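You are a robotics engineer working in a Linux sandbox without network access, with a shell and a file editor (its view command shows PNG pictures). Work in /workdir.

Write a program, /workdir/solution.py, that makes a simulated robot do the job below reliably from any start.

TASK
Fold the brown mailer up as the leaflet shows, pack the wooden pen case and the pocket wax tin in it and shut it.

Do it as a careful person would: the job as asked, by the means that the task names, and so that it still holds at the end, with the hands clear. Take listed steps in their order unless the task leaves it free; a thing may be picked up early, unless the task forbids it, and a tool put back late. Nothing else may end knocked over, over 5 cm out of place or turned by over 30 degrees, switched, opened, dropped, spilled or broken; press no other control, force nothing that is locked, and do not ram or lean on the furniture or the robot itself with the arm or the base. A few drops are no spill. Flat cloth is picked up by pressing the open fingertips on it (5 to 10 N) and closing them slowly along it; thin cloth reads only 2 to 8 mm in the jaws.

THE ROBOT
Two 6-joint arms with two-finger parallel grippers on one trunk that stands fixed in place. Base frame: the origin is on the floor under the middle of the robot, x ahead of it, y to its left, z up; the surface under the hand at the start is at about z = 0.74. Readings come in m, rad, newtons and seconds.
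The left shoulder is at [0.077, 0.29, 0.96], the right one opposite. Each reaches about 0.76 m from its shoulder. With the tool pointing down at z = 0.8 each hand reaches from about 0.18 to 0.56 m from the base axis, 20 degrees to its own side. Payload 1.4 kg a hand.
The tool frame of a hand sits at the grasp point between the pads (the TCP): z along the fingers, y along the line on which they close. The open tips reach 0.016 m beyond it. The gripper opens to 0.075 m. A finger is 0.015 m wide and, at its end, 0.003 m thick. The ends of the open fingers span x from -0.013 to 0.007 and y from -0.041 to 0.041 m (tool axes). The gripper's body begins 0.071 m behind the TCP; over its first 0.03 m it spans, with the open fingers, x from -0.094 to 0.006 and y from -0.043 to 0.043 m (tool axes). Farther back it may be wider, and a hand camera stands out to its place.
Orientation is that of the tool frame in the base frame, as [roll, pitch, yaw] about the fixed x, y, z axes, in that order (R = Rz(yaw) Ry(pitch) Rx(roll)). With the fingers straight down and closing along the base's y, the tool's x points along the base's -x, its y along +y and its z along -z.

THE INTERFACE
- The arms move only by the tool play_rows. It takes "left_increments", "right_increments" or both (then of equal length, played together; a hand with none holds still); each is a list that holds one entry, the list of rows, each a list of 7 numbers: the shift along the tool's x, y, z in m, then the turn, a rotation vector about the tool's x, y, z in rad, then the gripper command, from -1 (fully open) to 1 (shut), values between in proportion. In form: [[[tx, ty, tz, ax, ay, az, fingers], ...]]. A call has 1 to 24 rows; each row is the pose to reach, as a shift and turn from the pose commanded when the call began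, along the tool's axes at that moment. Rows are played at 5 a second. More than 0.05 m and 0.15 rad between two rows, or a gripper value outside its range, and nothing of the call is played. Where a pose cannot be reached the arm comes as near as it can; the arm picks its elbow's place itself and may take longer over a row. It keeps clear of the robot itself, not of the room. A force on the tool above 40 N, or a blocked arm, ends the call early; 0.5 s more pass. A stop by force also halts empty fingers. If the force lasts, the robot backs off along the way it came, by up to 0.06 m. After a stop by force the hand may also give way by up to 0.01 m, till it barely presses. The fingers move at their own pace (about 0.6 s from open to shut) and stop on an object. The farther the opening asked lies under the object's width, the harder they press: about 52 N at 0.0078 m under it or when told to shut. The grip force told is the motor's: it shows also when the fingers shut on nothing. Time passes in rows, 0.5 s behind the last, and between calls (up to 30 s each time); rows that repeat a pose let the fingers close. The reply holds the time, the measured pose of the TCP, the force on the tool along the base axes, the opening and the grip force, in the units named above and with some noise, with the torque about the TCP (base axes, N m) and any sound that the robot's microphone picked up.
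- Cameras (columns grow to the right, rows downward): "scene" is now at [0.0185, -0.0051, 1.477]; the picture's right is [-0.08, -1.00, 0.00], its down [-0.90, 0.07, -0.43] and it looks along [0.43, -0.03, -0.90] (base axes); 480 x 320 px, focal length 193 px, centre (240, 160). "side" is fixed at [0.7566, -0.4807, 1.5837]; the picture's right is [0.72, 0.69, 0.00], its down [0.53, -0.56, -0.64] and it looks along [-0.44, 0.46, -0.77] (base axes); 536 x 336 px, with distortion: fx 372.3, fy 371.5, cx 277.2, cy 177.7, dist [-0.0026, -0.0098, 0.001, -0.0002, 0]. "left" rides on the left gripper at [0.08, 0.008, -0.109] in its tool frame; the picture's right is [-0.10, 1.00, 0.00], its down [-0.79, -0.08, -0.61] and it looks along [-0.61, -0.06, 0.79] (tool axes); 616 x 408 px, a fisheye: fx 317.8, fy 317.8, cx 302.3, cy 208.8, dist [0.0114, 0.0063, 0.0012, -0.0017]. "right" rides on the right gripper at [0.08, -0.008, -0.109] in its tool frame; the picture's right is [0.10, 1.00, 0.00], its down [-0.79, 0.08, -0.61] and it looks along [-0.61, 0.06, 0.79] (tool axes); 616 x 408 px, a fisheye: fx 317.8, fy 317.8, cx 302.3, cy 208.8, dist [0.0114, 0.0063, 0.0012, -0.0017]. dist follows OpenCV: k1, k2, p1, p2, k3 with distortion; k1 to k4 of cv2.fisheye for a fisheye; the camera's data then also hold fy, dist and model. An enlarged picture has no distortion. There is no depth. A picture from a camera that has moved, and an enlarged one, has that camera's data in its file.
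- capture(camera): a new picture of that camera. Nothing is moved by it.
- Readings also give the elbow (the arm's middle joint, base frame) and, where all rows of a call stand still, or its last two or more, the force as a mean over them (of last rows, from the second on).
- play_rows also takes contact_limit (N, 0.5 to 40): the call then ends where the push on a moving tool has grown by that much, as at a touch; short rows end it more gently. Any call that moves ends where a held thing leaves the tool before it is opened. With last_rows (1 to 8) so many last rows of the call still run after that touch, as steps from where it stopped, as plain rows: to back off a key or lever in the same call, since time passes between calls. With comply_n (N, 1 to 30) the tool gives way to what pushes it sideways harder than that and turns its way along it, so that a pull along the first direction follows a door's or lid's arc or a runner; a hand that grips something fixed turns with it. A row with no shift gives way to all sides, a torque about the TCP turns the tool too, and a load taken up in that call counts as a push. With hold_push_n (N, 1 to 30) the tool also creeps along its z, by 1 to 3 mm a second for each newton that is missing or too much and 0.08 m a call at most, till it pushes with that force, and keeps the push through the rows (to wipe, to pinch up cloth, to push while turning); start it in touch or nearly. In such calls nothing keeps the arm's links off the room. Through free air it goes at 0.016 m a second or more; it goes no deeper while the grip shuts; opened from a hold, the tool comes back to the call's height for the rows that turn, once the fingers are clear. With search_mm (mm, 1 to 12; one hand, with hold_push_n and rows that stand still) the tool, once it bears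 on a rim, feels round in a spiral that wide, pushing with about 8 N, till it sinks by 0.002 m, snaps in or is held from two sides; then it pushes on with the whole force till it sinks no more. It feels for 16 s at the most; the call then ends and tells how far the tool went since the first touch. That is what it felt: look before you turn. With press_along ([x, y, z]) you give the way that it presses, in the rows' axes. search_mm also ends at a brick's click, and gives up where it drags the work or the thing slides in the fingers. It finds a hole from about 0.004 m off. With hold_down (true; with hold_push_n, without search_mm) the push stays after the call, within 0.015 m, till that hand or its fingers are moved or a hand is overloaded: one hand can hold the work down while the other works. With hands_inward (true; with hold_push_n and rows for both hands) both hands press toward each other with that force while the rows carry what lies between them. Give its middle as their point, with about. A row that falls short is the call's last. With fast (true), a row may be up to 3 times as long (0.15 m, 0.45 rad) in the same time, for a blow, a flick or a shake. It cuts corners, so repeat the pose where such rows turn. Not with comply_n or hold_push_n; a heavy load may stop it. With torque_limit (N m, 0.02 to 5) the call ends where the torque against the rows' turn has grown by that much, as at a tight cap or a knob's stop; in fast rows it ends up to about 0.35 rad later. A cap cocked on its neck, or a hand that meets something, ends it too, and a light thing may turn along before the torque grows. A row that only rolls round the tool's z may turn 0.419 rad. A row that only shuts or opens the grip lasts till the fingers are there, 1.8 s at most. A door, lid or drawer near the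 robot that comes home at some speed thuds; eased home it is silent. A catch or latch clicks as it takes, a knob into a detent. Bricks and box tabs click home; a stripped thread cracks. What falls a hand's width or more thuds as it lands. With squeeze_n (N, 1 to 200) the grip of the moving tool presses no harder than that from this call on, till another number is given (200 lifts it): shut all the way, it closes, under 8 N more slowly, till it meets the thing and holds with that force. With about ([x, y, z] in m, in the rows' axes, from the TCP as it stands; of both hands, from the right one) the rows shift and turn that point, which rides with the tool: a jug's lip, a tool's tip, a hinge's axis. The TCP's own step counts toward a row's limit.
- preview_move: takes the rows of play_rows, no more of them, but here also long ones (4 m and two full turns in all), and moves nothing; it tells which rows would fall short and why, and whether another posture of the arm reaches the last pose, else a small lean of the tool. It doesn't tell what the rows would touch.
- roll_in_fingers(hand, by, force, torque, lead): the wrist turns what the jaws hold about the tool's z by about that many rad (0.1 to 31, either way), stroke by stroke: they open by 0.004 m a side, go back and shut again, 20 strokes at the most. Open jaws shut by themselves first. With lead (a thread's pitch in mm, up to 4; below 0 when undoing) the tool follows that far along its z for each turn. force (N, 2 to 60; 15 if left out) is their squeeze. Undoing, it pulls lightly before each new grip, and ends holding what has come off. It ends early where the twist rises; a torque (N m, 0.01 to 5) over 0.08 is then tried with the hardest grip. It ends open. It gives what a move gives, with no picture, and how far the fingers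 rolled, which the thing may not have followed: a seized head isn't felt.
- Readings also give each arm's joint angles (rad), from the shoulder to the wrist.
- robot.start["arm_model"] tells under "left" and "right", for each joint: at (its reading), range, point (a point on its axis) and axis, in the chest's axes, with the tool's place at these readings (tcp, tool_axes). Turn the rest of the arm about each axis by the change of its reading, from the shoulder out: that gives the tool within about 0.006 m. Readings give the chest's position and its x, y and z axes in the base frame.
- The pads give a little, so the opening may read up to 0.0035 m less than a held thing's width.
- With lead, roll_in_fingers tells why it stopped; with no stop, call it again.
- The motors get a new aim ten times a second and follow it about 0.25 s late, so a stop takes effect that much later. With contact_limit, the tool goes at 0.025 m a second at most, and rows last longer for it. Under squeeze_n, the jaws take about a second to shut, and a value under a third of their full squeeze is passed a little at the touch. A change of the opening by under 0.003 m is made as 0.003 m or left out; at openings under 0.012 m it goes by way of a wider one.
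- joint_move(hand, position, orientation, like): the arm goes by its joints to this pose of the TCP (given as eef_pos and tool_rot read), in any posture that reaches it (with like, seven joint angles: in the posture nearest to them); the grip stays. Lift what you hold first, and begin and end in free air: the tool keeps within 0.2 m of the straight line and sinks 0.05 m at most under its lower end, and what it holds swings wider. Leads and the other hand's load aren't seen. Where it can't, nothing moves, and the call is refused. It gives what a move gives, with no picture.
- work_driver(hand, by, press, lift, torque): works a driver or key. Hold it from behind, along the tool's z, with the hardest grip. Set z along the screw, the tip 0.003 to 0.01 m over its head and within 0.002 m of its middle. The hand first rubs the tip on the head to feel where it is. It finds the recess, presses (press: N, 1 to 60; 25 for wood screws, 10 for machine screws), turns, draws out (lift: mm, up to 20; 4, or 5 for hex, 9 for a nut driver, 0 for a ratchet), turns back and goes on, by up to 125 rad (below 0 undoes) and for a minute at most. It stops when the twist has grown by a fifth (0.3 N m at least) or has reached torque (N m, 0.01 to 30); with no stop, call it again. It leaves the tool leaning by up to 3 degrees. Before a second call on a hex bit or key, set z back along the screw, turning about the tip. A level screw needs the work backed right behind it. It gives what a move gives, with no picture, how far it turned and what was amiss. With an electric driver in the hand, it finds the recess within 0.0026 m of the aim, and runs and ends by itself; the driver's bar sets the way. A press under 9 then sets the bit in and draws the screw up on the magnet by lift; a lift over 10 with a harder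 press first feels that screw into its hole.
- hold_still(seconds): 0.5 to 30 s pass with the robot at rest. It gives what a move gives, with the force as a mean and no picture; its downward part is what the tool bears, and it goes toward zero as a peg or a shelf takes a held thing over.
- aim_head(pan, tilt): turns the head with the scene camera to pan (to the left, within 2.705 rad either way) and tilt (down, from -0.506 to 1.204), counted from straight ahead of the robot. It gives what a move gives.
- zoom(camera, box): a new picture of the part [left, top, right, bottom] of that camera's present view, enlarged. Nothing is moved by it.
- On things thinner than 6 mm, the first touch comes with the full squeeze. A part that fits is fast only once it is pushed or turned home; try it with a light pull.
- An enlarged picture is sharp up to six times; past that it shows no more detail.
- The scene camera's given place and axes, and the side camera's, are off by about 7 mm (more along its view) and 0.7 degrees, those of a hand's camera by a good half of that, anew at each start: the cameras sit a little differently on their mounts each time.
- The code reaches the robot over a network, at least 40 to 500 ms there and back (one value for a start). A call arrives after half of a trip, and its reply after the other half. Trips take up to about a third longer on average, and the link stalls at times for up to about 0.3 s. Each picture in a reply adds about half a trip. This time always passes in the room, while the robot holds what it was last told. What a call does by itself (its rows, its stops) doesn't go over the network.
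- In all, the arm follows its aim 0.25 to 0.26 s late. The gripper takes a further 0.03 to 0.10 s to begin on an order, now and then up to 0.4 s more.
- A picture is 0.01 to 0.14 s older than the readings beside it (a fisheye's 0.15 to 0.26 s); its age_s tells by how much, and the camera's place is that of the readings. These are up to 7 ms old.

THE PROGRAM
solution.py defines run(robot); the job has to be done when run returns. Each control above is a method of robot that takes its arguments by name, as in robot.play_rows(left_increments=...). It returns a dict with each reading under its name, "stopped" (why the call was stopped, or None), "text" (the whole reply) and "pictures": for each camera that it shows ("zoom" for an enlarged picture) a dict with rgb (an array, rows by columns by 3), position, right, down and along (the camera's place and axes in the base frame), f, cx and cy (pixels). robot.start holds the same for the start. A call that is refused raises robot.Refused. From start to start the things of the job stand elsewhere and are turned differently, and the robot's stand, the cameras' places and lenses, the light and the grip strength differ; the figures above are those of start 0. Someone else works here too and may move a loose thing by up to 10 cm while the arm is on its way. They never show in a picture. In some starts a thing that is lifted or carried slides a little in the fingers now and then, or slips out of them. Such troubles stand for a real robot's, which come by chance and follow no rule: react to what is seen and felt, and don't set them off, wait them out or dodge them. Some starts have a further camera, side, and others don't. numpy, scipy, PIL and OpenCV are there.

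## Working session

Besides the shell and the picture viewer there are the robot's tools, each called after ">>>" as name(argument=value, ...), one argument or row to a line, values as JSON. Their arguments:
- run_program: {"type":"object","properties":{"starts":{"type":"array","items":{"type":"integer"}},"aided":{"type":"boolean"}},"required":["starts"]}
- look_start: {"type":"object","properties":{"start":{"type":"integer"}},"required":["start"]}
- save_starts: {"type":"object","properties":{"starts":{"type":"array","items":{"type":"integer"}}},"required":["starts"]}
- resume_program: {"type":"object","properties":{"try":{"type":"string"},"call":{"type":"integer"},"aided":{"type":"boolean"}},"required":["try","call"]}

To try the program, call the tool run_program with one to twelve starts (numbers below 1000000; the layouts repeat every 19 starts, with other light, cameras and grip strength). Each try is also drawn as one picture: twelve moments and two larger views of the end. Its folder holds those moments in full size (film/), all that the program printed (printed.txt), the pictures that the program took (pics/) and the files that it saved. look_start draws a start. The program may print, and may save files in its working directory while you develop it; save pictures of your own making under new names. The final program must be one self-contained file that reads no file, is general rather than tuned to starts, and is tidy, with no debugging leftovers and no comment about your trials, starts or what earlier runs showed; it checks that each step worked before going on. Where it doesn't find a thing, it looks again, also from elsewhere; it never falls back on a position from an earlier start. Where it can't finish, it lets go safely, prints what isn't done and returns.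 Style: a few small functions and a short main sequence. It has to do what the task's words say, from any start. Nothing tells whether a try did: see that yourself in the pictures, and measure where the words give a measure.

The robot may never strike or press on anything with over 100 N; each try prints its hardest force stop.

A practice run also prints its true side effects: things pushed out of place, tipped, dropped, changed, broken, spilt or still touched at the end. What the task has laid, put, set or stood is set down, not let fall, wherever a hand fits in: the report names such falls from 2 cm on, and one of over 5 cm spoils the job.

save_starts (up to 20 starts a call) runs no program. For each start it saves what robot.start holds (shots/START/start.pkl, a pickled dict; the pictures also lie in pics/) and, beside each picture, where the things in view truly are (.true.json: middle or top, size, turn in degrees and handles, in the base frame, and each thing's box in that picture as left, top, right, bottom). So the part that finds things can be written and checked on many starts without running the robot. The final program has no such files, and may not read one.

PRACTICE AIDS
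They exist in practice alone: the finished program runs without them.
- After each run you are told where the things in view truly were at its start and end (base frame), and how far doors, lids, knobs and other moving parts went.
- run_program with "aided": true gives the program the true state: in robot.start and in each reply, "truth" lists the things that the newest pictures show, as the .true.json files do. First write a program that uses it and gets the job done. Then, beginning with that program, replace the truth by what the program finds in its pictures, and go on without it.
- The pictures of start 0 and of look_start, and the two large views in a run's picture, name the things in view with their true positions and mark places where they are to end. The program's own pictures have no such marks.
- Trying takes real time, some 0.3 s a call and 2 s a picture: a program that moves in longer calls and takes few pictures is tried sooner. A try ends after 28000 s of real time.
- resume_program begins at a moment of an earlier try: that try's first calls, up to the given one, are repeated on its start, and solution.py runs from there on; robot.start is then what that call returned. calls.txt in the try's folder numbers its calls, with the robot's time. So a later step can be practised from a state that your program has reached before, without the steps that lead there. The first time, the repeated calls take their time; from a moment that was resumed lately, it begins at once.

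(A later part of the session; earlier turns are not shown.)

```bash
cd /workdir && cat src/fold.py
```

```text
# ---------------------------------------------------------------- moves that all steps use

def held(rig, arm, inward=0, ahead=0, spin=0):
    """A hand's orientation in the mailer's frame, squared to the mailer. With all three zero its fingers point down
    and close from side to side, and its camera faces the robot. Spin turns the camera outward; then the fingers tilt
    away from the robot and toward the other hand."""
    square = rot('z', -90 * round(heading(rig.box) / 90))
    return square @ rot('x', -arm.side * inward) @ rot('y', -ahead) @ rot('z', -arm.side * spin) @ DOWN


def raised(T, mm):
    return pose([0, 0, mm]) @ T


def drawn_back(T, mm):
    return T @ pose([0, 0, -mm])


def lowest(R, y=0):
    """The corner of the fingertip that meets the table first."""
    return np.array([np.interp(R[2, 0], [-0.1, 0.1], [6, -4]), y, 0])


def pad(R, width, way):
    """The tip of the pad of that finger which lies this way from the other."""
    return np.array([1, width / 2 * np.sign(R[:, 1] @ way), 0])


def parked(arm):
    return pose([290, 400 * arm.side, 930], DOWN)


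def park(rig, *arms):
    paths = {arm: arm.line(parked(arm), pace=42) for arm in arms or rig.arms if gap(arm.aim, parked(arm))[0] > 1}
    if paths:
        rig.play(paths)


def let_up(rig, *arms, height=25):
    for arm in arms:
        arm.force = np.zeros(3)
    rig.play({arm: arm.line(raised(arm.aim, 3), raised(arm.aim, 15), pace=12)
              + steps(raised(arm.aim, 15), raised(arm.aim, height), 25, 1) for arm in arms})


def recover(rig):
    """Lets go of whatever the hands hold and takes them clear of the work."""
    for arm in sorted(rig.arms, key=lambda arm: -arm.now()[2, 3]):
        arm.restart()
        try:
            if gap(arm.aim, parked(arm))[0] > 30:
                rig.grip(arm, min(arm.opening + 20, 75) if arm.opening > 1 else 0)
                back = drawn_back(arm.aim, 70)
                rig.go(arm, back, raised(back, max(TABLE + 150 - back[2, 3], 1)), pace=20)
        except Trouble:
            pass
        rig.jump(arm, parked(arm))


def hold(rig, arm, spot, R, newtons=18):
    """Presses down on this spot of the mailer with shut fingers."""
    tip = lowest(R)
    T = rig.at(spot + 11 * UP, R, tip)
    rig.go(arm, raised(T, 110), T, width=0)
    rig.settle(arm, 2)
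    rig.go(arm, raised(T, -12), pace=5)
    rig.press(arm, 5, tip)
    rig.press(arm, newtons, tip); show(rig, arm, 'hold')


def clamp(rig, arm):
    """Holds the mailer down by the finished side wall at the hand's own end."""
    T = rig.at([97.3 * arm.u, -20, 35], held(rig, arm, 0, 25))
    rig.go(arm, raised(T, 110), raised(T, 45), width=40)
    rig.settle(arm, 2)
    rig.go(arm, T, pace=15)
    rig.grip(arm, 0, 30)
    rig.press(arm, 6); show(rig, arm, 'clamp')


def unclamp(rig, arm):
    rig.press(arm, 0)
    rig.grip(arm, 40)
    let_up(rig, arm, height=90)


def check_grip(arm, width, name):
    if abs(arm.opening - width + 1) > min(5, width / 2):
        raise Trouble(f'the {name} is not in the jaws')


def push(rig, name, angles, spot, R, newtons=0):
    """A row in which the shut fingertips push on this spot of a panel's outer face."""
    M = folded(name, {**rig.angles, **angles})
    p = apply(M, [*spot, -2.5])
    return rig.at([*p[:2], max(p[2], 6)], R), newtons * (rig.box @ M)[:3, 2]


# ---------------------------------------------------------------- bringing the mailer round

def drag(rig):
    """Slides the flat blank toward its goal under one fingertip of each hand, set as far apart as they can be."""
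    distance, angle = gap(rig.box, rig.goal)
    end = between(rig.box, rig.goal, min(1, 50 / (angle + 1e-6), 140 / (distance + 1e-6)))
    spots = np.array([(x, y, 3) for x in range(-210, 211, 10) for y in range(-100, 271, 10)
                      if cv2.pointPolygonTest(np.float32(OUTLINE), (x, y), True) > 17])
    tracks = np.array([apply(between(rig.box, end, u), spots) for u in np.linspace(0, 1, 17)])
    beyond = abs(tracks[..., 0] - tracks[..., 0].clip(*rig.free)).max(0)
    paths = {}
    for arm in rig.arms:
        track = tracks[:, np.argmax(arm.side * tracks[8, :, 1] - 5 * beyond - 0.1 * abs(tracks[8, :, 0] - end[0, 3]))]
        R = rot('x', -12 * arm.side) @ rot('y', -10) @ rot('z', -75 * arm.side) @ DOWN
        paths[arm], arm.width = [pose(p, R) for p in track], 0
    rig.play({arm: arm.line(raised(path[0], 70), raised(path[0], 12), pace=42) for arm, path in paths.items()})
    rig.play({arm: arm.line(path[0], pace=6) for arm, path in paths.items()})
    rig.play({arm: [(path[0], -6 * UP)] * 2 for arm, path in paths.items()})
    pulls = {arm: 3.5 * unit((path[1] - path[0])[:3, 3]) for arm, path in paths.items()}
    for k in range(1, 29, 4):
        rig.play({arm: [(T, pulls[arm] - 6 * UP) for T in path[k:k + 4] or path[-1:]] for arm, path in paths.items()})
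        for arm in rig.arms: show(rig, arm, 'dragged %.1f' % np.linalg.norm(pulls[arm]))
        lags = {arm: (arm.aim - arm.now())[:3, 3] * [1, 1, 0] for arm in paths}
        if k > 12 and max(map(np.linalg.norm, lags.values())) < 6:
            break
        pulls = {arm: (pulls[arm] + lags[arm] / 8).clip(-9, 9) for arm in paths}
    rig.play({arm: [(arm.aim, -6 * UP)] * 2 for arm in paths})
    rig.box = end
    let_up(rig, *rig.arms, height=60)


def carry(rig):
    """Takes the mailer by its front wall and slides it toward its goal, as far as one grip allows."""
    plans = []
    for arm in [arm for arm in rig.arms if rig.box[1, 1] * arm.side < 0.3]:
        for u in (-1, 1):
            grip = pose([30 * u, -57.5, 35], rot('z', 90 + 90 * u) @ DOWN)
            path = [B @ grip for B in [rig.box] + steps(rig.box, rig.goal, 12, 5)]
            room = np.minimum.accumulate([margin(arm.side, T) for T in path])
            n = max((room > 0.1).sum(), 1)
            plans.append((n + min(room[n - 1], 0.9), arm, path[:n], grip))
    _, arm, path, grip = max(plans, key=lambda plan: plan[0])
    rig.go(arm, raised(path[0], 140), raised(path[0], 45), width=55)
    rig.go(arm, path[0], pace=15)
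    rig.grip(arm, 0, 30); show(rig, arm, 'gripped')
    check_grip(arm, 3, 'front wall')
    rig.go(arm, *[raised(T, 4) for T in path], path[-1])
    rig.settle(arm, 3); show(rig, arm, 'carried')
    rig.grip(arm, 40)
    rig.box, rig.angles['front'] = path[-1] @ inv(grip), 89
    let_up(rig, arm, height=140)


# ---------------------------------------------------------------- the front and back walls

def crease_axes(name):
    """A flat panel's crease: its axis, and the level direction that leads from it out across the panel."""
    axis = np.array([*PANELS[name][2], 0.0])
    return axis, np.cross(UP, axis)


def along(rig, x):
    """The mailer's X of a spot on a long wall that lies this far beyond the working line, away from the robot."""
    return np.sign(rig.box[0, 0]) * (x + np.clip(385 - rig.box[0, 3], 0, 45))


def pry(rig, arm, name, x, y, newtons=26):
    """Lifts a flat flap. One fingertip presses the card down beyond the crease; the other stands on the table, grips
    the flap's edge and takes it up as the hand leans in."""
    axis, out = crease_axes(name)
    R = rot(axis, -3.5) @ held(rig, arm, 0, 25)
    tip = lowest(R, -37 * np.sign(R[:, 1] @ out))
    spot = np.array([along(rig, x), y, 0]) - 68 * out
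    rig.go(arm, rig.at(spot + 90 * UP, R, tip), rig.at(spot + 12 * UP, R, tip), width=75, squeeze_n=16)
    rig.settle(arm)
    rig.go(arm, rig.at(spot + 3 * UP, R, tip), pace=5)
    rig.press(arm, newtons / 2, tip * [1, -0.3, 1])
    rig.press(arm, newtons, tip * [1, 0.25, 1]); show(rig, arm, 'pressed')
    rig.grip(arm, 0, 16); show(rig, arm, 'gripped')
    for share in (0.5, 0.75):
        rig.press(arm, newtons, tip * [1, share, 1])
    if arm.opening > 52:
        arm.point = tip = tip * [1, arm.opening / 75, 1]
        p = apply(inv(rig.box) @ arm.aim, tip)
        rig.go(arm, *[rig.at(p, rot(axis, a) @ R, tip) for a in np.linspace(0, 45, 13)[1:]]); show(rig, arm, 'lean')
        rig.angles[name] = 17
    rig.grip(arm, min(arm.opening + 10, 75))
    rig.press(arm, 3, tip)
    let_up(rig, arm, height=70); show(rig, arm, 'open')


def bearing(rig, arm, name):
    """The angle to which the fingertips have pushed this wall."""
    p = apply(inv(rig.box), arm.now()[:3, 3]) - [*PANELS[name][1], 1.5]
    return np.degrees(np.arctan2(p[2], p @ crease_axes(name)[1]))


def overbend(rig, arm, name, row, give):
    """Leans on a wall till it lies far over, and stays there while the crease sets."""
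    newtons = 9
    for _ in range(6):
        rig.play({arm: [row(WALL_BEND, newtons)] * 2}); show(rig, arm, 'bend %.0f %.0f' % (newtons, bearing(rig, arm, name)))
        short = WALL_BEND - bearing(rig, arm, name)
        if short < 1.5:
            break
        newtons = min(newtons + short / give, 26)
    rig.play({arm: [row(WALL_BEND, 0.7 * newtons)]})
    rig.call('hold_still', seconds=10); show(rig, arm, 'dwell')
    rig.play({arm: [row(a) for a in np.linspace(WALL_BEND, 55, 12)]}); show(rig, arm, 'out')
    rig.angles[name] = 86


WALL_BEND = 146


def raise_front(rig, arm):
    """The fingers slide under the pried front wall and fold it far over, so that it springs back to upright."""
    def row(a, newtons=0, r=46):
        R = held(rig, arm, np.interp(a, [35, 130], [58, 30]), 5)
        return push(rig, 'front', {'front': a}, (along(rig, 25), -57.5 - r), R, newtons)

    other = rig.other(arm)
    hold(rig, other, (along(rig, -10), 35, 3), held(rig, other, 45, 5))
    rig.go(arm, raised(row(0, r=80)[0], 70), row(0, r=80)[0], width=0)
    rig.settle(arm)
    rig.go(arm, row(0, r=42)[0], pace=10); show(rig, arm, 'under')
    rig.play({arm: [row(a, min(a / 6, 7)) for a in np.linspace(12, WALL_BEND, 24)]})
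    overbend(rig, arm, 'front', row, 1.2)
    rig.go(arm, pose(-rig.box[:3, 1] * 30) @ raised(arm.aim, 50), pace=20)
    let_up(rig, other, height=90)


def raise_back(rig, arm):
    """The fingers slide under the pried tuck and lift the lid, then fold the back wall far over."""
    def lift(a, y=215, newtons=2.0):
        R = held(rig, arm, np.interp(a, [20, 100], [58, 45]), 5)
        return push(rig, 'lid', {'back': a, 'lid': min(a / 3, 9)}, (along(rig, -20), y), R, newtons)

    def row(a, newtons=0):
        R = held(rig, arm, np.interp(a, [80, 150], [58, 35]), 5)
        return push(rig, 'back', {'back': a}, (along(rig, -20), 57.5 + 46), R, newtons)

    other = rig.other(arm)
    hold(rig, other, (along(rig, 35), -12, 3), held(rig, other, 30, 5), 20)
    if rig.angles['back'] < 35:
        rig.go(arm, raised(lift(0, 305)[0], 70), lift(0, 305)[0], width=0)
        rig.settle(arm)
        rig.go(arm, lift(0, 262)[0], pace=10); show(rig, arm, 'under')
        rig.play({arm: [lift(a, np.interp(a, [3, 30], [255, 200])) for a in np.linspace(3, 105, 20)]}); show(rig, arm, 'lifted')
        rig.play({arm: [lift(a, 200, 0) for a in np.linspace(95, 25, 9)]})
    else:
        rig.go(arm, raised(lift(25, 310, 0)[0], 60), lift(15, 310, 0)[0], lift(20, 200, 0)[0], width=0)
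    rig.go(arm, row(35)[0], pace=15); show(rig, arm, 'under')
    rig.play({arm: [row(a, np.interp(a, [45, 100, 140], [0, 6, 9])) for a in np.linspace(40, WALL_BEND, 22)]})
    overbend(rig, arm, 'back', row, 0.6)
    rig.angles['lid'] = -22
    rig.go(arm, pose(rig.box[:3, 1] * 130) @ arm.aim)
    let_up(rig, other, height=16)
    rig.go(other, drawn_back(other.aim, 90), pace=25)


# ---------------------------------------------------------------- the ears and the side walls

def hold_floor(rig, arm, y=0):
    hold(rig, arm, (47 * arm.u, y, 3), held(rig, arm, 25, 10, 90))


def turn_ear(rig, arm, wall):
    """Pushes an ear round into the box, so far that it springs back to square."""
    name, v = f'{arm.name} {wall} ear', 1 if wall == 'back' else -1

    def row(a, newtons=0):
        u = np.interp(a, [80, 150], [0, 1])
        R = held(rig, arm, *((55 - 5 * u, 25, 45 * u) if wall == 'back' else (36 + 10 * u, 24 - 30 * u, 85)))
        return push(rig, name, {name: a}, (139 * arm.u, np.interp(a, [0, 70], [72, 84]) * v), R, newtons)

    start = pose(rig.box[:3, 1] * (37 + 12 * v) * v) @ row(0)[0]
    rig.go(arm, raised(drawn_back(start, 70), 70), drawn_back(start, 70), start, width=0)
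    rig.settle(arm, 3)
    rig.go(arm, row(0)[0], pace=15); show(rig, arm, 'at ear')
    rig.play({arm: [row(a, 1.5) for a in np.linspace(5, 150, 18)]}); show(rig, arm, 'in')
    rig.call('hold_still', seconds=4)
    rig.play({arm: [row(a) for a in np.linspace(150, 45, 9)]}); show(rig, arm, 'out')
    rig.go(arm, drawn_back(arm.aim, 70), raised(drawn_back(arm.aim, 70), 70))


def turn_ears(rig, arm):
    hold_floor(rig, rig.other(arm))
    for wall in ('back', 'front'):
        if rig.angles[f'{arm.name} {wall} ear'] < 76:
            turn_ear(rig, arm, wall)
    let_up(rig, rig.other(arm), height=110)


def rock(rig, arm):
    """Takes the mailer by its front wall and tips it toward the hand's own end, so that the table bends that side up."""
    grip = pose([30 * arm.u, -57.5, 28], held(rig, arm, 5, 0, 90))
    path = [rig.box @ about(np.array([100.7 * arm.u, 0, 0]), 'y', a * arm.u) @ grip for a in np.linspace(0, 38, 8)]
    rig.go(arm, raised(path[0], 150), raised(path[0], 50), width=55)
    rig.go(arm, path[0], pace=15)
    rig.grip(arm, 0)
    rig.play({arm: [(T, -3 * UP) for T in path + path[-1:] * 4]}); show(rig, arm, 'tipped')
    rig.play({arm: [(T, 0 * UP) for T in path[::-1]]})
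    rig.settle(arm, 2)
    rig.grip(arm, 40)
    let_up(rig, arm, height=130); show(rig, arm, 'rocked')


def right_back(rig, arm):
    """Nudges the lid's wing from behind till the back wall stands upright."""
    name, R = arm.name + ' wing', held(rig, arm, 58, 0, 50)
    rows = [push(rig, name, {'back': a}, (125 * arm.u, 185), R)[0] for a in np.linspace(rig.angles['back'] - 10, 94, 8)]
    rig.go(arm, raised(drawn_back(rows[0], 70), 40), drawn_back(rows[0], 70), rows[0], width=0)
    rig.go(arm, *rows, pace=12)
    rig.settle(arm, 2); show(rig, arm, 'upright')
    rig.go(arm, rows[-3], drawn_back(rows[-3], 80))


def roll_over(rig, arm):
    """Raises a side wall and rolls its inner wall over the ears, till the jaws stand astride both."""
    end = arm.name

    def row(a, newtons=0, x=None):
        over = np.interp(a, [0, 115, 270], [0, 25, 180])
        top = min(0.65 * over, 90)
        M = folded(end + ' inner', {end + ' outer': a - over, end + ' top': top, end + ' inner': over - top})
        p = apply(M, [(x or np.interp(a, [185, 235], [213, 222])) * arm.u, 0, 0])
        R = held(rig, arm, np.interp(a, [20, 115, 180], [58, 35, 0]), np.interp(a, [20, 115], [5, 25]))
        width = np.interp(a, [70, 115, 185, 205, 245], [0, 72, 72, 68, 36])
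        force = (rig.box @ M)[:3, 2] if a < 186 else -UP
        return rig.at([*p[:2], max(p[2], 6)], R, pad(R, width, [-arm.u, 0, 0])), newtons * force, width

    rig.go(arm, raised(row(0, x=250)[0], 70), row(0, x=250)[0], width=0, squeeze_n=200)
    rig.settle(arm)
    rig.go(arm, row(0)[0], pace=10); show(rig, arm, 'under')
    rig.play({arm: [row(a, np.interp(a, [0, 30, 100, 130], [0, 2, 2, 4.5])) for a in np.linspace(6, 185, 36)]}); show(rig, arm, 'over')
    rig.play({arm: [row(a, 4) for a in np.linspace(190, 245, 12)]}); show(rig, arm, 'down')
    rig.go(arm, astride(rig, arm, 11, 10), width=32); show(rig, arm, 'low')


def astride(rig, arm, z, inward=0):
    return rig.at([(97.3 - inward) * arm.u, 0, z], held(rig, arm, 0, 25))


def seat(rig, arm):
    """Pinches the rolled wall together at its foot, then pushes the inner wall down till its tabs click."""
    arm.force = np.zeros(3)
    rig.go(arm, astride(rig, arm, 11), width=18)
    rig.grip(arm, 0, 45); show(rig, arm, 'pinched')
    for squeeze in (13, 16, 13):
        if rig.clicks < 2:
            rig.grip(arm, 18)
            rig.go(arm, astride(rig, arm, 19), pace=5)
            rig.grip(arm, 0, squeeze); show(rig, arm, 'light')
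            for newtons in (10, 16, 22, 26):
                if rig.clicks < 2:
                    rig.press(arm, newtons); show(rig, arm, 'press')
            rig.press(arm, 0)
    rig.grip(arm, 35)
    let_up(rig, arm, height=120); show(rig, arm, 'away')


def fold_side(rig, arm):
    other = rig.other(arm)
    second = rig.angles[other.name + ' outer'] > 85
    clamp(rig, other) if second else hold_floor(rig, other)
    if not second and rig.angles['back'] < 85:
        right_back(rig, arm)
    rig.clicks = 0
    roll_over(rig, arm)
    seat(rig, arm)
    if rig.clicks:
        rig.angles.update({f'{arm.name} {part}': 90 for part in ('outer', 'top', 'inner')})
    unclamp(rig, other) if second else let_up(rig, other, height=110)
    if rig.clicks:
        park(rig, other)
        hold(rig, arm, (96 * arm.u, 0, 64), held(rig, arm, 0, 0, 90), 22)
        let_up(rig, arm, height=60); show(rig, arm, 'topped')
```

```bash
cd /workdir && cat src/pack.py src/lid.py src/main.py
```

```text
# ---------------------------------------------------------------- the pen case and the tin
# An item's frame lies under its middle; the pen case's X runs along it.

WIDTH = {'pen case': 36, 'tin': 51}
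LEAN = {'pen case': 30, 'tin': 20}


def grasp(name):
    """The hand's pose round an item, in the item's frame, with the camera on the side of -X."""
    return pose([0, 0, 5], rot('y', -LEAN[name]) @ DOWN) @ pose([-4, 0, -5 * np.sin(np.radians(LEAN[name]))])


def turnings(name, T):
    """The poses in which an item looks the same as in T."""
    return [T @ slide([0, 0, a]) for a in range(0, 360, 15 if name == 'tin' else 180)]


def plan_move(rig, name, goals):
    """The arm, and the item's first and last pose, that leave the joints most room."""
    def room(arm, T):
        return min(margin(arm.side, raised(T @ grasp(name), z)) for z in (0, 60))

    plans = [(arm, *(max(poses, key=lambda T: room(arm, T)) for poses in (turnings(name, rig.items[name]), goals(arm))))
             for arm in rig.arms]
    return max(plans, key=lambda plan: min(room(plan[0], plan[1]), 0.3) + 1e-3 * plan[0].side * plan[1][1, 3])


def pick(rig, arm, name, item):
    rig.go(arm, raised(item @ grasp(name), 130), raised(item @ grasp(name), 55), width=75)
    rig.settle(arm, 2)
    item = look_closely(rig, arm, name, item)
    rig.go(arm, raised(item @ grasp(name), 30), pace=20)
    rig.go(arm, item @ grasp(name), pace=12)
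    rig.settle(arm, 2); show(rig, arm, 'round')
    rig.grip(arm, 0, 30); show(rig, arm, 'gripped')
    check_grip(arm, WIDTH[name], name)
    rig.go(arm, raised(arm.aim, 12), pace=8)


def put_down(rig, arm, name, T):
    rig.go(arm, raised(T, 7), pace=15)
    rig.settle(arm, 2)
    rig.go(arm, T, pace=4); show(rig, arm, 'down')
    rig.go(arm, raised(T, max((arm.now() - T)[2, 3], 0)))
    rig.grip(arm, WIDTH[name] + 12)
    rig.go(arm, raised(T, 30), pace=10)


def in_the_way(rig, name):
    ends = apply(rig.items[name], np.outer([-1, 1], [57 * (name == 'pen case'), 0, 0]))
    return abs(ends[:, 1]).min() < 412


def set_aside(rig, name):
    """Moves an item out to its own side of the table, just clear of the top."""
    arm, item, goal = plan_move(rig, name, lambda arm: [pose([420, 440 * arm.side, TABLE])])
    pick(rig, arm, name, item)
    rig.go(arm, raised(goal @ grasp(name), 14), pace=25); show(rig, arm, 'carried')
    check_grip(arm, WIDTH[name], name)
    put_down(rig, arm, name, goal @ grasp(name))
    rig.go(arm, raised(arm.aim, 50))


def in_box(rig, name):
    return apply(inv(rig.box), rig.items[name][:3, 3])


def packed(rig, name):
    x, y, z = in_box(rig, name)
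    return abs(x) < 70 and abs(y) < 42


def pack(rig, name):
    """Carries an item round the front of the lid and sets it down in the box."""
    def goals(arm):
        return [rig.box @ (pose([0, 2, 3], rot('z', 90 + 90 * arm.u)) if name == 'pen case' else pose([0, -18, 3], rot('z', 90)))]

    arm, item, goal = plan_move(rig, name, goals)
    pick(rig, arm, name, item)
    T = goal @ grasp(name)
    beside = pose(rig.box[:3, :3] @ [260 * arm.u, -25, 0]) @ T
    rig.go(arm, raised(beside, 15), pace=25)
    check_grip(arm, WIDTH[name], name)
    T = goal @ look_in_hand(rig, arm, name)
    rig.go(arm, raised(beside, 75), pose(rig.box[:3, 1] * -15) @ raised(T, 80), raised(T, 75), pace=28); show(rig, arm, 'over')
    check_grip(arm, WIDTH[name], name)
    T = goal @ look_in_hand(rig, arm, name)
    rig.go(arm, raised(T, 75))
    rig.settle(arm, 2)
    put_down(rig, arm, name, T)
    rig.go(arm, raised(arm.aim, 110))


def push_back(rig, arm):
    """Slides the pen case against the back wall, to make room for the tin."""
    R = held(rig, arm, 15, 5, 90)
    x, y, _ = in_box(rig, 'pen case')
    start = rig.at([x, max(y - 29, -32), 11], R)
    rig.go(arm, raised(start, 110), raised(start, 25), width=0)
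    rig.settle(arm, 2)
    rig.go(arm, start, pace=12)
    rig.go(arm, rig.at([x, 19, 11], R), pace=5)
    rig.settle(arm, 2); show(rig, arm, 'pushed')
    rig.go(arm, rig.at([x, -5, 14], R), rig.at([x, -5, 120], R))
# ---------------------------------------------------------------- the lid

def sideways(arm, lean):
    """A hand's orientation in the flat blank's axes for pinching a flap of the lid: the fingers point toward the
    back wall and lean in from the hand's own end."""
    return rot('z', -arm.u * lean) @ np.array([[arm.u, 0, 0], [0, 0, -1], [0, arm.u, 0]])


def crease_tuck(rig, arm):
    """Pinches the tuck from above and folds it toward the lid."""
    def grip(lid, tuck):
        M = folded('tuck', {**rig.angles, 'lid': lid, 'tuck': tuck})
        return rig.box @ M @ pose([55 * arm.u, 262, 1.5], sideways(arm, 22))

    lid = rig.angles['lid']
    path = [grip(np.interp(a, [40, 85, 122], [max(lid, -22), -26, -50]), a) for a in np.linspace(40, 122, 16)]
    start = pose(grip(lid, rig.angles['tuck'])[:3, 3], path[0][:3, :3])
    clamp(rig, rig.other(arm))
    rig.go(arm, raised(drawn_back(start, 55), 15), drawn_back(start, 55), width=65)
    rig.settle(arm, 3)
    rig.go(arm, start, pace=15)
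    rig.grip(arm, 0, 25); show(rig, arm, 'pinched')
    rig.play({arm: path})
    rig.settle(arm, 3); show(rig, arm, 'folded')
    rig.call('hold_still', seconds=6)
    rig.play({arm: path[:4:-1]}); show(rig, arm, 'back')
    rig.grip(arm, 60)
    rig.go(arm, drawn_back(arm.aim, 60), raised(drawn_back(arm.aim, 80), 20), pace=20)
    rig.angles.update(lid=-20, tuck=62)
    park(rig, arm)
    unclamp(rig, rig.other(arm))


def bend_wing(rig, arm):
    """Pinches a wing from the side and turns it forward."""
    name = arm.name + ' wing'

    def grip(lid, a):
        M = folded(name, {**rig.angles, 'lid': lid, name: a})
        return rig.box @ M @ pose([120 * arm.u, 176, 1.5], sideways(arm, 66))

    path = [grip(np.interp(a, [20, 60], [-6, -15]), a) for a in np.linspace(max(rig.angles[name], 10), 100, 14)]
    start = pose(grip(rig.angles['lid'], rig.angles[name])[:3, 3], path[0][:3, :3])
    rig.go(arm, raised(drawn_back(start, 60), 40), drawn_back(start, 50), width=60)
    rig.settle(arm, 3)
    rig.go(arm, start, pace=15)
    rig.grip(arm, 0, 35); show(rig, arm, 'pinched')
    rig.play({arm: path}); show(rig, arm, 'turned')
    rig.call('hold_still', seconds=4)
    rig.play({arm: path[:6:-1]})
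    rig.grip(arm, 40); show(rig, arm, 'open')
    rig.go(arm, drawn_back(arm.aim, 55), pace=20)
    rig.angles.update({'lid': -16, name: 55})


def pinch_wing(rig, arm):
    """One fingertip pushes a bent wing round; the other goes behind the lid, and they pinch the fold flat."""
    name = arm.name + ' wing'
    R = folded('lid', {'back': 90, 'lid': max(rig.angles['lid'], -8)})[:3, :3] @ sideways(arm, 76)

    def row(a, newtons=0, off=0):
        p = apply(folded(name, {**rig.angles, name: a}), [128 * arm.u, 168, -1 - off])
        width = 39 * np.sin(np.radians(max(a, 90))) + np.interp(a, [110, 165], [22, 6])
        return rig.at(p, R, pad(R, width, [0, -1, 0])), rig.box[:3, 0] * -arm.u * newtons, width

    start = row(rig.angles[name] - 5, 0, 10)[0]
    rig.go(arm, drawn_back(start, 45), start, width=62, squeeze_n=20)
    rig.settle(arm, 2); show(rig, arm, 'before')
    sweep = np.linspace(rig.angles[name], 165, 20)
    rig.play({arm: [row(a, np.interp(a, [50, 100, 140, 165], [0, 2.5, 2, 0])) for a in sweep]}); show(rig, arm, 'swept')
    rig.grip(arm, 0, 20); show(rig, arm, 'pinched')
    rig.call('hold_still', seconds=4)
    rig.play({arm: [row(a) for a in np.linspace(160, 75, 11)]}); show(rig, arm, 'out')
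    rig.go(arm, drawn_back(arm.aim, 60))
    rig.angles[name] = 96


def crease_wing(rig, arm):
    hold_floor(rig, rig.other(arm), -22)
    if rig.angles[arm.name + ' wing'] < 45:
        bend_wing(rig, arm)
    pinch_wing(rig, arm)
    let_up(rig, rig.other(arm), height=100)


def shut_lid(rig, arm):
    """One fingertip on the tuck brings the lid over; the jaws then hold the tuck bent while it enters the box, and the
    other fingertip presses the lid home."""
    def spots(lid, tuck):
        angles = {**rig.angles, 'lid': lid, 'tuck': tuck}
        return [apply(folded(name, angles), [25 * arm.u, y, -0.5]) for name, y in (('tuck', 264), ('lid', 197))]

    def row(p, way, ahead, width, force):
        R = rot('x', ahead) @ held(rig, arm, 20, 0, 90)
        return rig.at(p, R, pad(R, width, [0, way, 0]) + lowest(R)), rig.box[:3, :3] @ force, width

    def over(lid):
        tuck = np.interp(lid, [start, middle], [rig.angles['tuck'], 122])
        force = np.interp(lid, [start, middle], [0.2, 1]) * np.array([0, np.interp(lid, [0, 30], [0, 2.5]), -5.5])
        width = np.interp(lid, [middle - 20, middle], [70, 50])
        return row(spots(lid, tuck)[0], -1, np.interp(lid, [-20, 10], [18, 0]), width, force)

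    def bent(lid, u=0, newtons=3):
        front, back = spots(lid, 122)
        d = back - front
        ahead, width = np.degrees(np.arctan2(d[2], d[1])), np.linalg.norm(d)
        ahead, width = np.interp(u, [0, 0.5, 1], [ahead, 15, 8]), np.interp(u, [0, 0.5, 1], [width, 44, 70])
        return row(back, 1, ahead, width, -newtons * UP)

    start = rig.angles['lid']
    middle = max(30, start + 5)
    T = over(start)[0]
    rig.go(arm, pose(rig.box[:3, 1] * -50) @ raised(T, 40), raised(T, 20), width=70, squeeze_n=14)
    rig.settle(arm, 2)
    rig.go(arm, T, pace=8)
    rig.play({arm: [over(a) for a in np.linspace(start, middle, 18)]}); show(rig, arm, 'over')
    rig.play({arm: [bent(a) for a in np.linspace(middle + 1, 67, 18)]}); show(rig, arm, 'bent')
    rig.play({arm: [bent(67 + 2 * u, u, 3 + 2 * u) for u in np.linspace(0, 1, 9)]}); show(rig, arm, 'open')
    rig.play({arm: [bent(a, 1, 6) for a in np.linspace(70, 90, 8)] + [bent(90, 1, 12)] * 2}); show(rig, arm, 'home')
    rig.call('hold_still', seconds=12)
    let_up(rig, arm, height=70); show(rig, arm, 'away')
    rig.angles.update(lid=90, tuck=89)
# ---------------------------------------------------------------- the job

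class Unfinished(Exception):
    """A step still fails after several attempts."""


def attempt(rig, what, act, *arguments):
    stage(rig, what)
    try:
        act(rig, *arguments)
        park(rig)
        for arm in rig.arms:
            rig.jump(arm, parked(arm))
    except (Trouble, rig.robot.Refused) as trouble:
        say('TROUBLE', trouble)
        recover(rig)
    look(rig)


def bring(rig):
    """Slides the mailer to the place where it is worked on, if it isn't there."""
    for _ in range(8):
        distance, angle = gap(rig.box, rig.box if rig.goal is None else rig.goal)
        if distance < 16 and angle < 6:
            return
        attempt(rig, 'moving', carry if rig.angles['front'] > 40 else drag)
    raise Unfinished('moving the mailer into reach')


def until(rig, what, done, act, *arguments, tries=4):
    """Repeats a step, with a new look after each attempt, till it is seen to be done."""
    for _ in range(tries):
        if done():
            return
        bring(rig)
        attempt(rig, what, act, *arguments)
    if not done():
        raise Unfinished(what)


def raise_walls(rig):
    """Turns the blank's lid toward one hand, where both long walls are in reach, and raises them."""
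    angles = rig.angles
    back = rig.left if abs(heading(rig.box)) < 90 else rig.right
    front = rig.other(back)
    if once(rig, 'R'):
        x = apply(rig.box, RIM)[:, 0]
        rig.goal = pose([np.clip(x.max() - 240, 345, 395), -70 * back.side, TABLE], rot('z', 90 - 90 * back.side))
        rig.free = np.clip(x.min() + 10, 265, 290), min(x.max() - 60, 500)
    rig.loose |= {'tuck', 'front'}
    until(rig, 'lifting the tuck', lambda: angles['tuck'] > 8, pry, back, 'tuck', 10, 287, tries=5)
    until(rig, 'lifting the front wall', lambda: angles['front'] > 9, pry, front, 'front', 30, -119, tries=5)
    rig.loose |= {'left front ear', 'right front ear'}
    until(rig, 'the front wall', lambda: angles['front'] > 72, raise_front, front)
    rig.loose |= {'back', 'lid', 'left back ear', 'right back ear'}
    until(rig, 'the back wall', lambda: angles['back'] > 72, raise_back, back)


def fold_sides(rig):
    angles = rig.angles
    if once(rig, 'S'): rig.goal = pose([388, 0, TABLE], rot('z', -90))
    for arm in rig.arms:
        ears = [f'{arm.name} {wall} ear' for wall in ('front', 'back')]
        until(rig, f'the {arm.name} ears', lambda: min(angles[ear] for ear in ears) > 76, turn_ears, arm)
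    for arm in rig.arms:
        outer = arm.name + ' outer'
        rig.loose |= {outer, arm.name + ' top', arm.name + ' inner'}
        until(rig, f'lifting the {arm.name} side', lambda: angles[outer] > 8, rock, arm)
        until(rig, f'the {arm.name} side wall', lambda: angles[outer] > 85, fold_side, arm, tries=2)
        rig.loose -= {name for name in PANELS if name.startswith(arm.name) and 'wing' not in name} | {'front', 'back'}


def close(rig):
    angles = rig.angles
    rig.loose |= {'left wing', 'right wing'}
    until(rig, 'the tuck', lambda: angles['tuck'] > 45, crease_tuck, rig.left)
    for arm in rig.arms:
        until(rig, f'the {arm.name} wing', lambda: angles[arm.name + ' wing'] > 87, crease_wing, arm)
    until(rig, 'shutting the lid', lambda: angles['lid'] > 86, shut_lid, rig.right, tries=2)


def job(rig):
    for name in WIDTH:
        rig.wanted = name
        look(rig)
        until(rig, f'setting the {name} aside', lambda: not in_the_way(rig, name), set_aside, name)
    rig.wanted = None
    raise_walls(rig)
    fold_sides(rig)
    for name in WIDTH:
        rig.wanted = name
        look(rig)
        until(rig, f'packing the {name}', lambda: packed(rig, name), pack, name)
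        until(rig, 'making room for the tin', lambda: in_box(rig, 'pen case')[1] > 30, push_back, rig.right)
    rig.wanted = None
    close(rig)
```

```bash
cd /workdir && cat src/dbg.py src/aid.py src/go.py src/res.py src/e12.py; for f in mk.sh res.sh sum.sh seg.sh pics.sh sub.py; do echo "--- $f"; cat $f; done; nproc; free -g
```

```text
import pickle, time, glob
OUT = open('out.txt', 'w', buffering=1)
np.set_printoptions(precision=1, suppress=True, linewidth=220)
LOG = []
NAMES = {'front wall': 'front', 'back wall': 'back', 'lid': 'lid', 'tuck flap': 'tuck'}
for _e in ('left', 'right'):
    NAMES.update({f'{_e} {a}': f'{_e} {b}' for a, b in [('front ear', 'front ear'), ('back ear', 'back ear'), ('outer wall', 'outer'), ('wall top', 'top'), ('inner wall', 'inner'), ('lid wing', 'wing')]})


def say(*a, **k):
    print(*a, file=OUT, **k)


_call = Rig.call


def _logged(self, control, **kw):
    r = _call(self, control, **kw)
    self.n = getattr(self, 'n', 0) + 1
    self.last = {k: v for k, v in r.items() if k != 'pictures'} if 'left_eef_pos' in r else {**getattr(self, 'last', {}), 'truth': r.get('truth')}
    if not hasattr(self, 'tr'): self.tr, self.things = {}, {}
    self.fresh = set()
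    for t in r.get('truth') or []:
        self.things[t['name']] = t
        if 'now' in t:
            self.tr[NAMES[t['name'][13:]]] = t['now']; self.fresh.add(NAMES[t['name'][13:]])
    for l in r['text'].split('\n'):
        if 'out of reach' in l or 'sound' in l or 'heard' in l or 'click' in l: say(self.n, '!!', l[:300])
    extra = set(r) - getattr(self, 'keys', set(r)) - {'truth'}; self.keys = getattr(self, 'keys', set()) | set(r)
    extra = {k for k in extra if 'mean force' not in k and 'times' not in k and 'allow a turn' not in k and 'stopped in' not in k and 'taken' not in k and 'heard' not in k and 'out of reach' not in k}
    if extra: say(self.n, 'KEYS', {k: r[k] for k in extra})
    if r.get('stopped'): say(self.n, 'STOPPED', r['stopped'])
    if r.get('pictures'):
        LOG.append(dict(n=self.n, control=control, kw=kw, pictures=r['pictures'], tr=dict(self.tr), fresh=set(self.fresh), things=dict(self.things), box=self.box.copy(), angles=dict(self.angles),
                        arms=[dict(vars(a)) for a in self.arms], extra={k: getattr(self, k) for k in ('head', 'truth0', 'box0') if hasattr(self, k)}))
    return r


Rig.call = _logged


def short(n):
    return ''.join(w[0] for w in n.split()) if ' ' in n else n


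def truth_pose(rig):
    t = rig.things['brown mailer']
    return pose([t['centre'][0] * 1000, t['centre'][1] * 1000, TABLE], rot('z', t['yaw']))


def truth_box(rig):
    return rig.box0 @ inv(rig.truth0) @ truth_pose(rig)


def state(rig, full=False):
    if not rig.things: return ''
    d = inv(rig.box) @ truth_box(rig) if hasattr(rig, 'box0') else np.eye(4)
    t = rig.things['brown mailer']
    if not hasattr(rig, 'told') or full: rig.told = {}
    news = {k: v for k, v in rig.tr.items() if abs(v - rig.told.get(k, 0)) > 1.4}
    rig.told.update(news)
    return ' '.join('%s%s%.0f' % (short(k), '=' if k in rig.fresh else '~', v) for k, v in news.items()) + ' box%+.0f,%+.0f,%+.0f' % (d[0, 3], d[1, 3], heading(d)) + (' tilt%d' % t['tilt'] if t['tilt'] else '')


def fmt(v):
    return ','.join('%d' % round(x) for x in v)


def show(rig, arm, tag=''):
    T = arm.now()
    R = rig.box[:3, :3].T
    say(rig.n, tag, arm.name[0], fmt(apply(inv(rig.box), T[:3, 3])), 'e', fmt(R @ (T - arm.aim)[:3, 3]),
        'F', fmt(R @ rig.last[arm.name + '_wrist_force']), 'w%.0f g%.0f' % (arm.opening, rig.last[arm.name + '_grip_force']), state(rig))


def save(rig, name=None):
    pickle.dump(LOG, open('log.pkl', 'wb'))
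    if name:
        pickle.dump(({k: ('View', vars(v)) if isinstance(v, View) else v for k, v in vars(rig).items() if k not in ('robot', 'arms', 'left', 'right')}, [vars(a) for a in rig.arms]), open(f'state_{name}.pkl', 'wb'))
        say('STATE', name, 'call', rig.n)


def load(robot, run, name):
    rig = Rig(robot)
    d, arms = pickle.load(open(f'/workdir/runs/{run}/state_{name}.pkl', 'rb'))
    for k, v in d.items():
        if isinstance(v, tuple) and len(v) == 2 and isinstance(v[0], str) and v[0] == 'View':
            d[k] = View.__new__(View); vars(d[k]).update(v[1])
    vars(rig).update(d)
    for a, v in zip(rig.arms, arms):
        vars(a).update(v)
        if 'cmd' in v and 'sent' not in v: a.sent = v['cmd'] @ inv(TIP)
    return rig


def peek(rig, p=(0, 0, 30), half=75):
    u = rig.scene.pixels(apply(rig.box, p))
    rig.call('zoom', camera='scene', box=[int(u[0] - half), int(u[1] - half / 1.5), int(u[0] + half), int(u[1] + half / 1.5)])


def guarded(rig, f, *a):
    try:
        f(rig, *a)
    except Trouble as e:
        say('TROUBLE', e)
    except Exception:
        import traceback; say('\n'.join(l[:150] for l in traceback.format_exc().split('\n') if '~~' not in l and '^^' not in l))
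    say(state(rig, True))
    save(rig, "end")
FULL = {'pen case': 'wooden pen case', 'tin': 'pocket wax tin'}


def true_item(rig, name):
    t = rig.things[FULL[name]]
    return rig.box0 @ inv(rig.truth0) @ pose([t['centre'][0] * 1000, t['centre'][1] * 1000, t['centre'][2] * 1000 - 9], rot('z', t['yaw']))


def zoom_on(rig, P, rim=12):
    uv = rig.scene.pixels(P)
    lo, hi = uv.min(0) - rim, uv.max(0) + rim
    half = np.array([1.5, 1]) * max(*((hi - lo) / [3, 2]), 28)
    middle = np.clip((lo + hi) / 2, half, [480, 320] - half)
    return rig.call('zoom', camera='scene', box=[int(v) for v in (*(middle - half), *(middle + half))])


def look(rig):
    if rig.wanted: rig.call('capture', camera='scene')
    P = np.vstack([apply(rig.box @ folded(n, rig.angles), np.c_[p[3], np.zeros(len(p[3]))]) for n, p in PANELS.items()])
    zoom_on(rig, P)
    say(rig.n, 'LOOK', state(rig))
    rig.box = truth_box(rig); rig.angles.update(rig.tr)
    if rig.wanted:
        rig.items[rig.wanted] = true_item(rig, rig.wanted)
        say(rig.wanted, fmt(rig.items[rig.wanted][:3, 3]), 'in box', fmt((inv(rig.box) @ rig.items[rig.wanted])[:3, 3]), '%.0f' % heading(inv(rig.box) @ rig.items[rig.wanted]))


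def look_closely(rig, arm, name, item):
    rig.call('capture', camera=arm.name)
    T = min(turnings(name, true_item(rig, name)), key=lambda T: gap(T, item)[1])
    if name == 'tin': T = pose(T[:3, 3], item[:3, :3])
    if gap(T, item)[0] > 4: say('MOVED', gap(T, item))
    return T


def look_in_hand(rig, arm, name):
    rig.call('capture', camera=arm.name)
    say('in hand', fmt(apply(inv(arm.now() @ inv(grasp(name))), true_item(rig, name)[:3, 3])), 'tilt', rig.things[FULL[name]]['tilt'])
    return grasp(name)


def start_up(rig):
    for arm in rig.arms:
        rig.go(arm, parked(arm), pace=42)
        rig.jump(arm, parked(arm))
    rig.call('aim_head', pan=0, tilt=1.1)
    rig.scene = View(rig.call('capture', camera='scene')['pictures']['scene'])
    rig.box, score = find_blank(rig.scene)
    surveys = []
    for arm in rig.arms:
        surveys.append(survey(rig, arm))
        park(rig, arm)
    calibrate(rig, surveys)
    rig.box0, rig.truth0 = rig.box, truth_pose(rig)
    for arm in rig.arms: say(arm.zero * 1000, arm.mount[:3, 3], len(surveys[0][0]), len(surveys[1][0]))
    say('frame', (rig.box0 - rig.truth0)[:2, 3], heading(inv(rig.truth0) @ rig.box0))
_until = until


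def until(rig, what, *a, **k):
    rig.finished = getattr(rig, 'finished', set())
    if what in STOP_AT: bring(rig); raise Unfinished('STOP ' + what)
    if what not in rig.finished:
        _until(rig, what, *a, **k)
        rig.finished.add(what)


def once(rig, what):
    new = what not in rig.finished
    rig.finished.add(what)
    return new


def stage(rig, what):
    say('##', what, 'call', rig.n, 't=%.0f' % rig.last['time'])
    pickle.dump(({k: ('View', vars(v)) if isinstance(v, View) else v for k, v in vars(rig).items() if k not in ('robot', 'arms', 'left', 'right')}, [vars(a) for a in rig.arms]), open(f'state_{rig.n}.pkl', 'wb'))


def main(rig):
    try:
        if not hasattr(rig, 'scene'): start_up(rig)
        job(rig)
        say('DONE')
    except Unfinished as e:
        say('UNFINISHED', e)


STOP_AT = ()


def run(robot):
    guarded(Rig(robot), main)
STOP_AT = ('lifting the tuck',)
def run(robot):
    guarded(load(robot, '063_start0', 101), main)
def probe(rig):
    arm = rig.left
    R = held(rig, arm, 36, 24, 85)
    row0 = push(rig, 'left front ear', {'left front ear': 0}, (-139, -72), R)[0]
    start = pose(rig.box[:3, 1] * -25) @ row0
    b = drawn_back(start, 70)
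    rig.go(arm, raised(b, 70), b, width=0); show(rig, arm, 'b')
    for z in (50, 35, 20, 10, 5, 0):
        rig.go(arm, drawn_back(start, z), drawn_back(start, z), pace=5); show(rig, arm, 'z%d' % z); say(arm.joints_now()*100 - joints(1, arm.aim)*100)
        if abs(rig.last['left_wrist_force'][2]) > 12 or arm.miss() > 12: break
    rig.call('capture', camera='side')
    rig.call('capture', camera='left')
    rig.call('aim_head', pan=0.8, tilt=1.2)
    peek(rig, (-139, -90, 20), 70)
    for k in range(3):
        rig.settle(arm, 3, 1); show(rig, arm, 'settle'); say(arm.joints_now()*100 - joints(1, arm.aim)*100, arm.trim*100)
def run(robot):
    guarded(load(robot, '063_start2', 246), probe)
--- mk.sh
#!/bin/bash
cd /workdir/src; out=/workdir/solution.py; : > $out
for f in geo kin cam box flat rig calib fold $(cat ../extra.txt 2>/dev/null) "$@"; do cat $f.py >> $out; printf '\n\n' >> $out; done
python3 -m py_compile $out
--- res.sh
#!/bin/bash
# res.sh 060_start2 87 ['stop step'] [extra files]: build a solution that resumes there
cd /workdir; printf "STOP_AT = ('$3',)\ndef run(robot):\n    guarded(load(robot, '$1', $2), main)\n" > src/res.py; ./mk.sh dbg ${AID:-aid} go $4 res
--- sum.sh
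#!/bin/bash
# sum.sh n: short summary of the last n runs
cd /workdir; for d in $(ls -d runs/* | sort -V | tail -${1:-1}); do echo "=== $d"; grep -E '^##|LOOK|TROUBLE|UNFIN|DONE|STOPPED|KEYS|!!|Error|File|MOVED' $d/out.txt | grep -v 'left the tool' | grep -v 'stops so far' | grep -v 'TROUBLE stopped' | sed -E 's/ \(the readings.*//; s/; the commanded.*//; s/stopped in //; s/the force on the tool passed its limit at//; s/approached as far.*: row [0-9]+ //; s/->box.[0-2],.[0-2],.[01]$//' | sed -E 's/ t=[0-9]+//; s/## (the )?//; s/ call / @/; s/^[0-9]+ LOOK */ ->/; s/[0-9]+ !! heard: //' | tr '\n' ' ' | sed 's/  */ /g' | cut -c1-2600; echo; done
--- seg.sh
#!/bin/bash
# seg.sh RUN from to: lines of out.txt between two stage calls
cd /workdir; awk -v a=$2 -v b=${3:-99999} '/^##/{c=$(NF-1)+0; on=(c>=a && c<b)} on' runs/$1/out.txt | sed -E 's/ \(the readings.*//; s/; the commanded.*//; s/stopped in //; s/the force on the tool passed its limit at//' | grep -v 'stops so far' | grep -v '^TROUBLE row' | cut -c1-150
--- pics.sh
#!/bin/bash
# pics.sh cols scale n [pattern]: montage of the last n pictures of the last run
cd /workdir; d=$(ls -d runs/* | sort -V | tail -1); python3 mont.py my/a.png $1 $2 $(ls $d/pics/*$4.png | sort -V | tail -$3)
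--- sub.py
def sub(f,a,b):
    f='/workdir/src/'+f+'.py'; s=open(f).read(); assert s.count(a)==1,(f,a,s.count(a)); open(f,'w').write(s.replace(a,b))
2
               total        used        free      shared  buff/cache   available
Mem:               3           0           3           0           0           3
Swap:              0           0           0
```

```bash
cd /workdir && for s in 2 5 12; do echo "=== $s"; grep -n '^##' runs/069_start$s/out.txt | grep 'side' ; done; ./seg.sh 069_start2 320 351; echo; ./seg.sh 069_start16 321 379
```

```text
=== 2
6:## setting the pen case aside call 42 t=66
15:## setting the tin aside call 67 t=101
130:## lifting the left side call 306 t=602
134:## the left side wall call 320 t=628
145:## the left side wall call 350 t=689
=== 5
6:## setting the pen case aside call 42 t=65
12:## setting the pen case aside call 57 t=88
21:## setting the tin aside call 84 t=122
135:## lifting the left side call 333 t=626
139:## the left side wall call 347 t=652
150:## lifting the right side call 376 t=709
154:## the right side wall call 390 t=735
=== 12
6:## setting the pen case aside call 40 t=64
15:## setting the tin aside call 63 t=97
111:## lifting the left side call 283 t=556
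115:## the left side wall call 297 t=583
136:## lifting the right side call 351 t=683
140:## the right side wall call 365 t=710
## the left side wall call 320 t=628
328 hold r 44,0,4 e 3,0,-1 F 0,-2,25 w0 g27  box+0,+0,-0
333 upright l -125,68,130 e 0,3,2 F -2,8,0 w0 g41 back=92 lid=-7 lw=3 box+0,+0,-0
338 under l -213,0,5 e 0,-1,-1 F -3,5,-2 w0 g41 back=84 lw~2 box-0,+1,-0
340 over l -83,-3,57 e 4,-4,-7 F 1,0,4 w72 g1 li=14 lbe=90 lfe=90 lt=86 lo=90 box-0,+1,-0
341 down l -86,-2,10 e 2,-3,-5 F 1,0,3 w36 g0 li=62 lt=92 box-0,+1,-0
342 low l -86,-3,7 e 1,-3,-4 F 0,1,4 w31 g1 li=66 box-0,+1,-0
343 STOPPED row 1 (right hand):  40 N
350 LOOK li=55 lbe=87 lfe=85 lt=52 lo=51 box+0,+0,-0
## the left side wall call 350 t=689
357 hold r 43,-3,4 e 2,-3,0 F 2,-2,25 w0 g27  box+0,+0,-0
362 upright l -124,61,129 e 1,1,1 F -2,2,2 w0 g42 back=92 lw=5 box+0,+0,-0
368 under l -212,-1,4 e 1,-2,-2 F -2,3,-4 w0 g42 back=84 lw~2 box+0,+0,+1
370 over l -97,-7,54 e -10,-8,-10 F -2,-1,3 w70 g0 li=61 lbe=77 lt=61 lo=34 box+0,+0,+1
371 down l -97,-6,9 e -9,-7,-6 F 1,0,5 w36 g0 li=92 lbe=87 lt=91 lo=0 box+0,+0,+1
372 low l -97,-7,9 e -9,-7,-2 F -3,-2,9 w33 g1  box+0,+0,+1
374 pinched l -99,0,13 e -1,0,2 F 3,2,0 w2 g54 lbe=90 lfe=90 lo=16 box+0,+0,+1
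377 light l -97,0,19 e 0,0,0 F -1,-2,0 w2 g13 back=80 front=80 lbe=92 lfe=92 lt=88 box+0,+0,+1
378 press l -96,-2,16 e 1,-2,-3 F 1,0,11 w3 g14  box+0,+0,+1
379 press l -96,-6,6 e 2,-6,-13 F 2,2,11 w3 g15 back=90 front=88 li=94 lt=86 box+0,+0,+1
380 press l -96,-8,3 e 2,-8,-16 F 1,0,18 w3 g14 back=91 front=90 box+0,+0,+1
381 press l -97,-10,2 e 1,-10,-17 F 2,-1,22 w3 g14  box+0,+0,+1
385 light l -99,10,23 e -2,10,4 F -1,0,-1 w2 g19 back=83 front=85 li=54 lbe=90 lfe=89 lt=53 lo=15 box-0,+1,-0
386 press l -99,3,14 e -1,3,-5 F 1,0,11 w3 g20 back=89 lbe=88 lfe=88 box-0,+1,-0
387 press l -99,2,13 e -2,2,-6 F 0,0,13 w3 g20  box-0,+1,-0
388 press l -99,-2,8 e -2,-2,-11 F 1,0,20 w3 g20 back=92 front=88 lw=-1 box-0,+1,-0
389 press l -100,-3,7 e -3,-3,-12 F 0,0,23 w3 g20  box-0,+1,-0
391 STOPPED row 1 (right hand):  40 N
398 LOOK back~83 lid~-9 front~85 li=49 lfe=85 lt=47 box-0,+1,-0
UNFINISHED the left side wall
rbe=86 back~83 lid~-9 rfe=84 tuck~15 front~85 li=49 lbe=87 lfe=85 lt=47 lo=15 box+0,+0,-0
STATE end call 398

## the left side wall call 321 t=695
329 hold r 47,0,4 e 5,0,0 F 2,-3,25 w0 g37  box+0,+0,+0
334 upright l -124,66,130 e 1,2,2 F -1,7,-2 w0 g40 lw=4 lid=-7 back=92 box+0,+0,+0
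340 under l -213,0,4 e 0,-1,-2 F -3,4,-3 w0 g40 lw~2 back=81 box+0,+0,+0
342 over l -82,-3,58 e 4,-4,-6 F 1,0,4 w72 g1 lbe=90 lo=90 lt=64 li=38 lfe=90 box+0,+0,+0
343 down l -87,-2,11 e 0,-3,-5 F 1,0,5 w34 g1 lo=88 lt=71 li=85 box+0,+0,+0
344 low l -86,-4,7 e 1,-4,-4 F 0,0,4 w32 g1 li=87 box+0,+0,+0
345 STOPPED row 1 (left hand): the held thing left the tool
348 pinched l -99,-1,9 e -1,-1,-2 F 4,6,0 w8 g40 lo=90 lt=68 li=112 box+0,+0,+0
351 light l -98,0,18 e -1,0,-1 F -1,0,-1 w9 g23 lt=65 li=115 box+0,+0,+0
352 press l -98,-2,15 e 0,-2,-4 F 2,1,14 w9 g23  box+0,+0,+0
353 press l -98,-3,14 e -1,-3,-5 F 2,0,20 w9 g22  box+0,+0,+0
354 press l -99,-5,11 e -2,-5,-8 F 1,-2,26 w9 g22  box+0,+0,+0
355 press l -100,-7,8 e -3,-7,-11 F 1,-2,28 w9 g23  box+0,+0,+0
359 light l -99,5,20 e -2,5,1 F 3,2,-1 w8 g33  box+0,+0,+0
360 press l -97,1,17 e 0,1,-2 F 0,1,12 w8 g32  box+0,+0,+0
361 press l -97,0,16 e 0,0,-3 F 1,0,20 w8 g32  box+0,+0,+0
362 press l -99,-2,14 e -1,-2,-5 F 0,-1,25 w8 g32  box+0,+0,+0
363 press l -100,-4,10 e -3,-4,-9 F 0,-2,28 w8 g32  box+0,+0,+0
367 light l -98,9,24 e 0,9,5 F -1,0,0 w8 g33 lt=63 li=117 box-0,+1,+0
368 press l -97,6,20 e 0,6,1 F 2,2,15 w8 g33  box-0,+1,+0
369 press l -98,5,19 e -1,5,0 F 2,1,20 w8 g32  box-0,+1,+0
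370 press l -99,3,17 e -2,3,-2 F 0,-1,27 w8 g33  box-0,+1,+0
371 press l -100,1,12 e -3,1,-7 F -1,-2,29 w8 g33  box-0,+1,+0
374 away l -100,9,146 e -2,9,7 F 0,1,-2 w36 g0 lbe=87 lo=52 lt=39 li=70 lfe=88 box-0,+1,+0
379 LOOK  box-0,+1,+0
```

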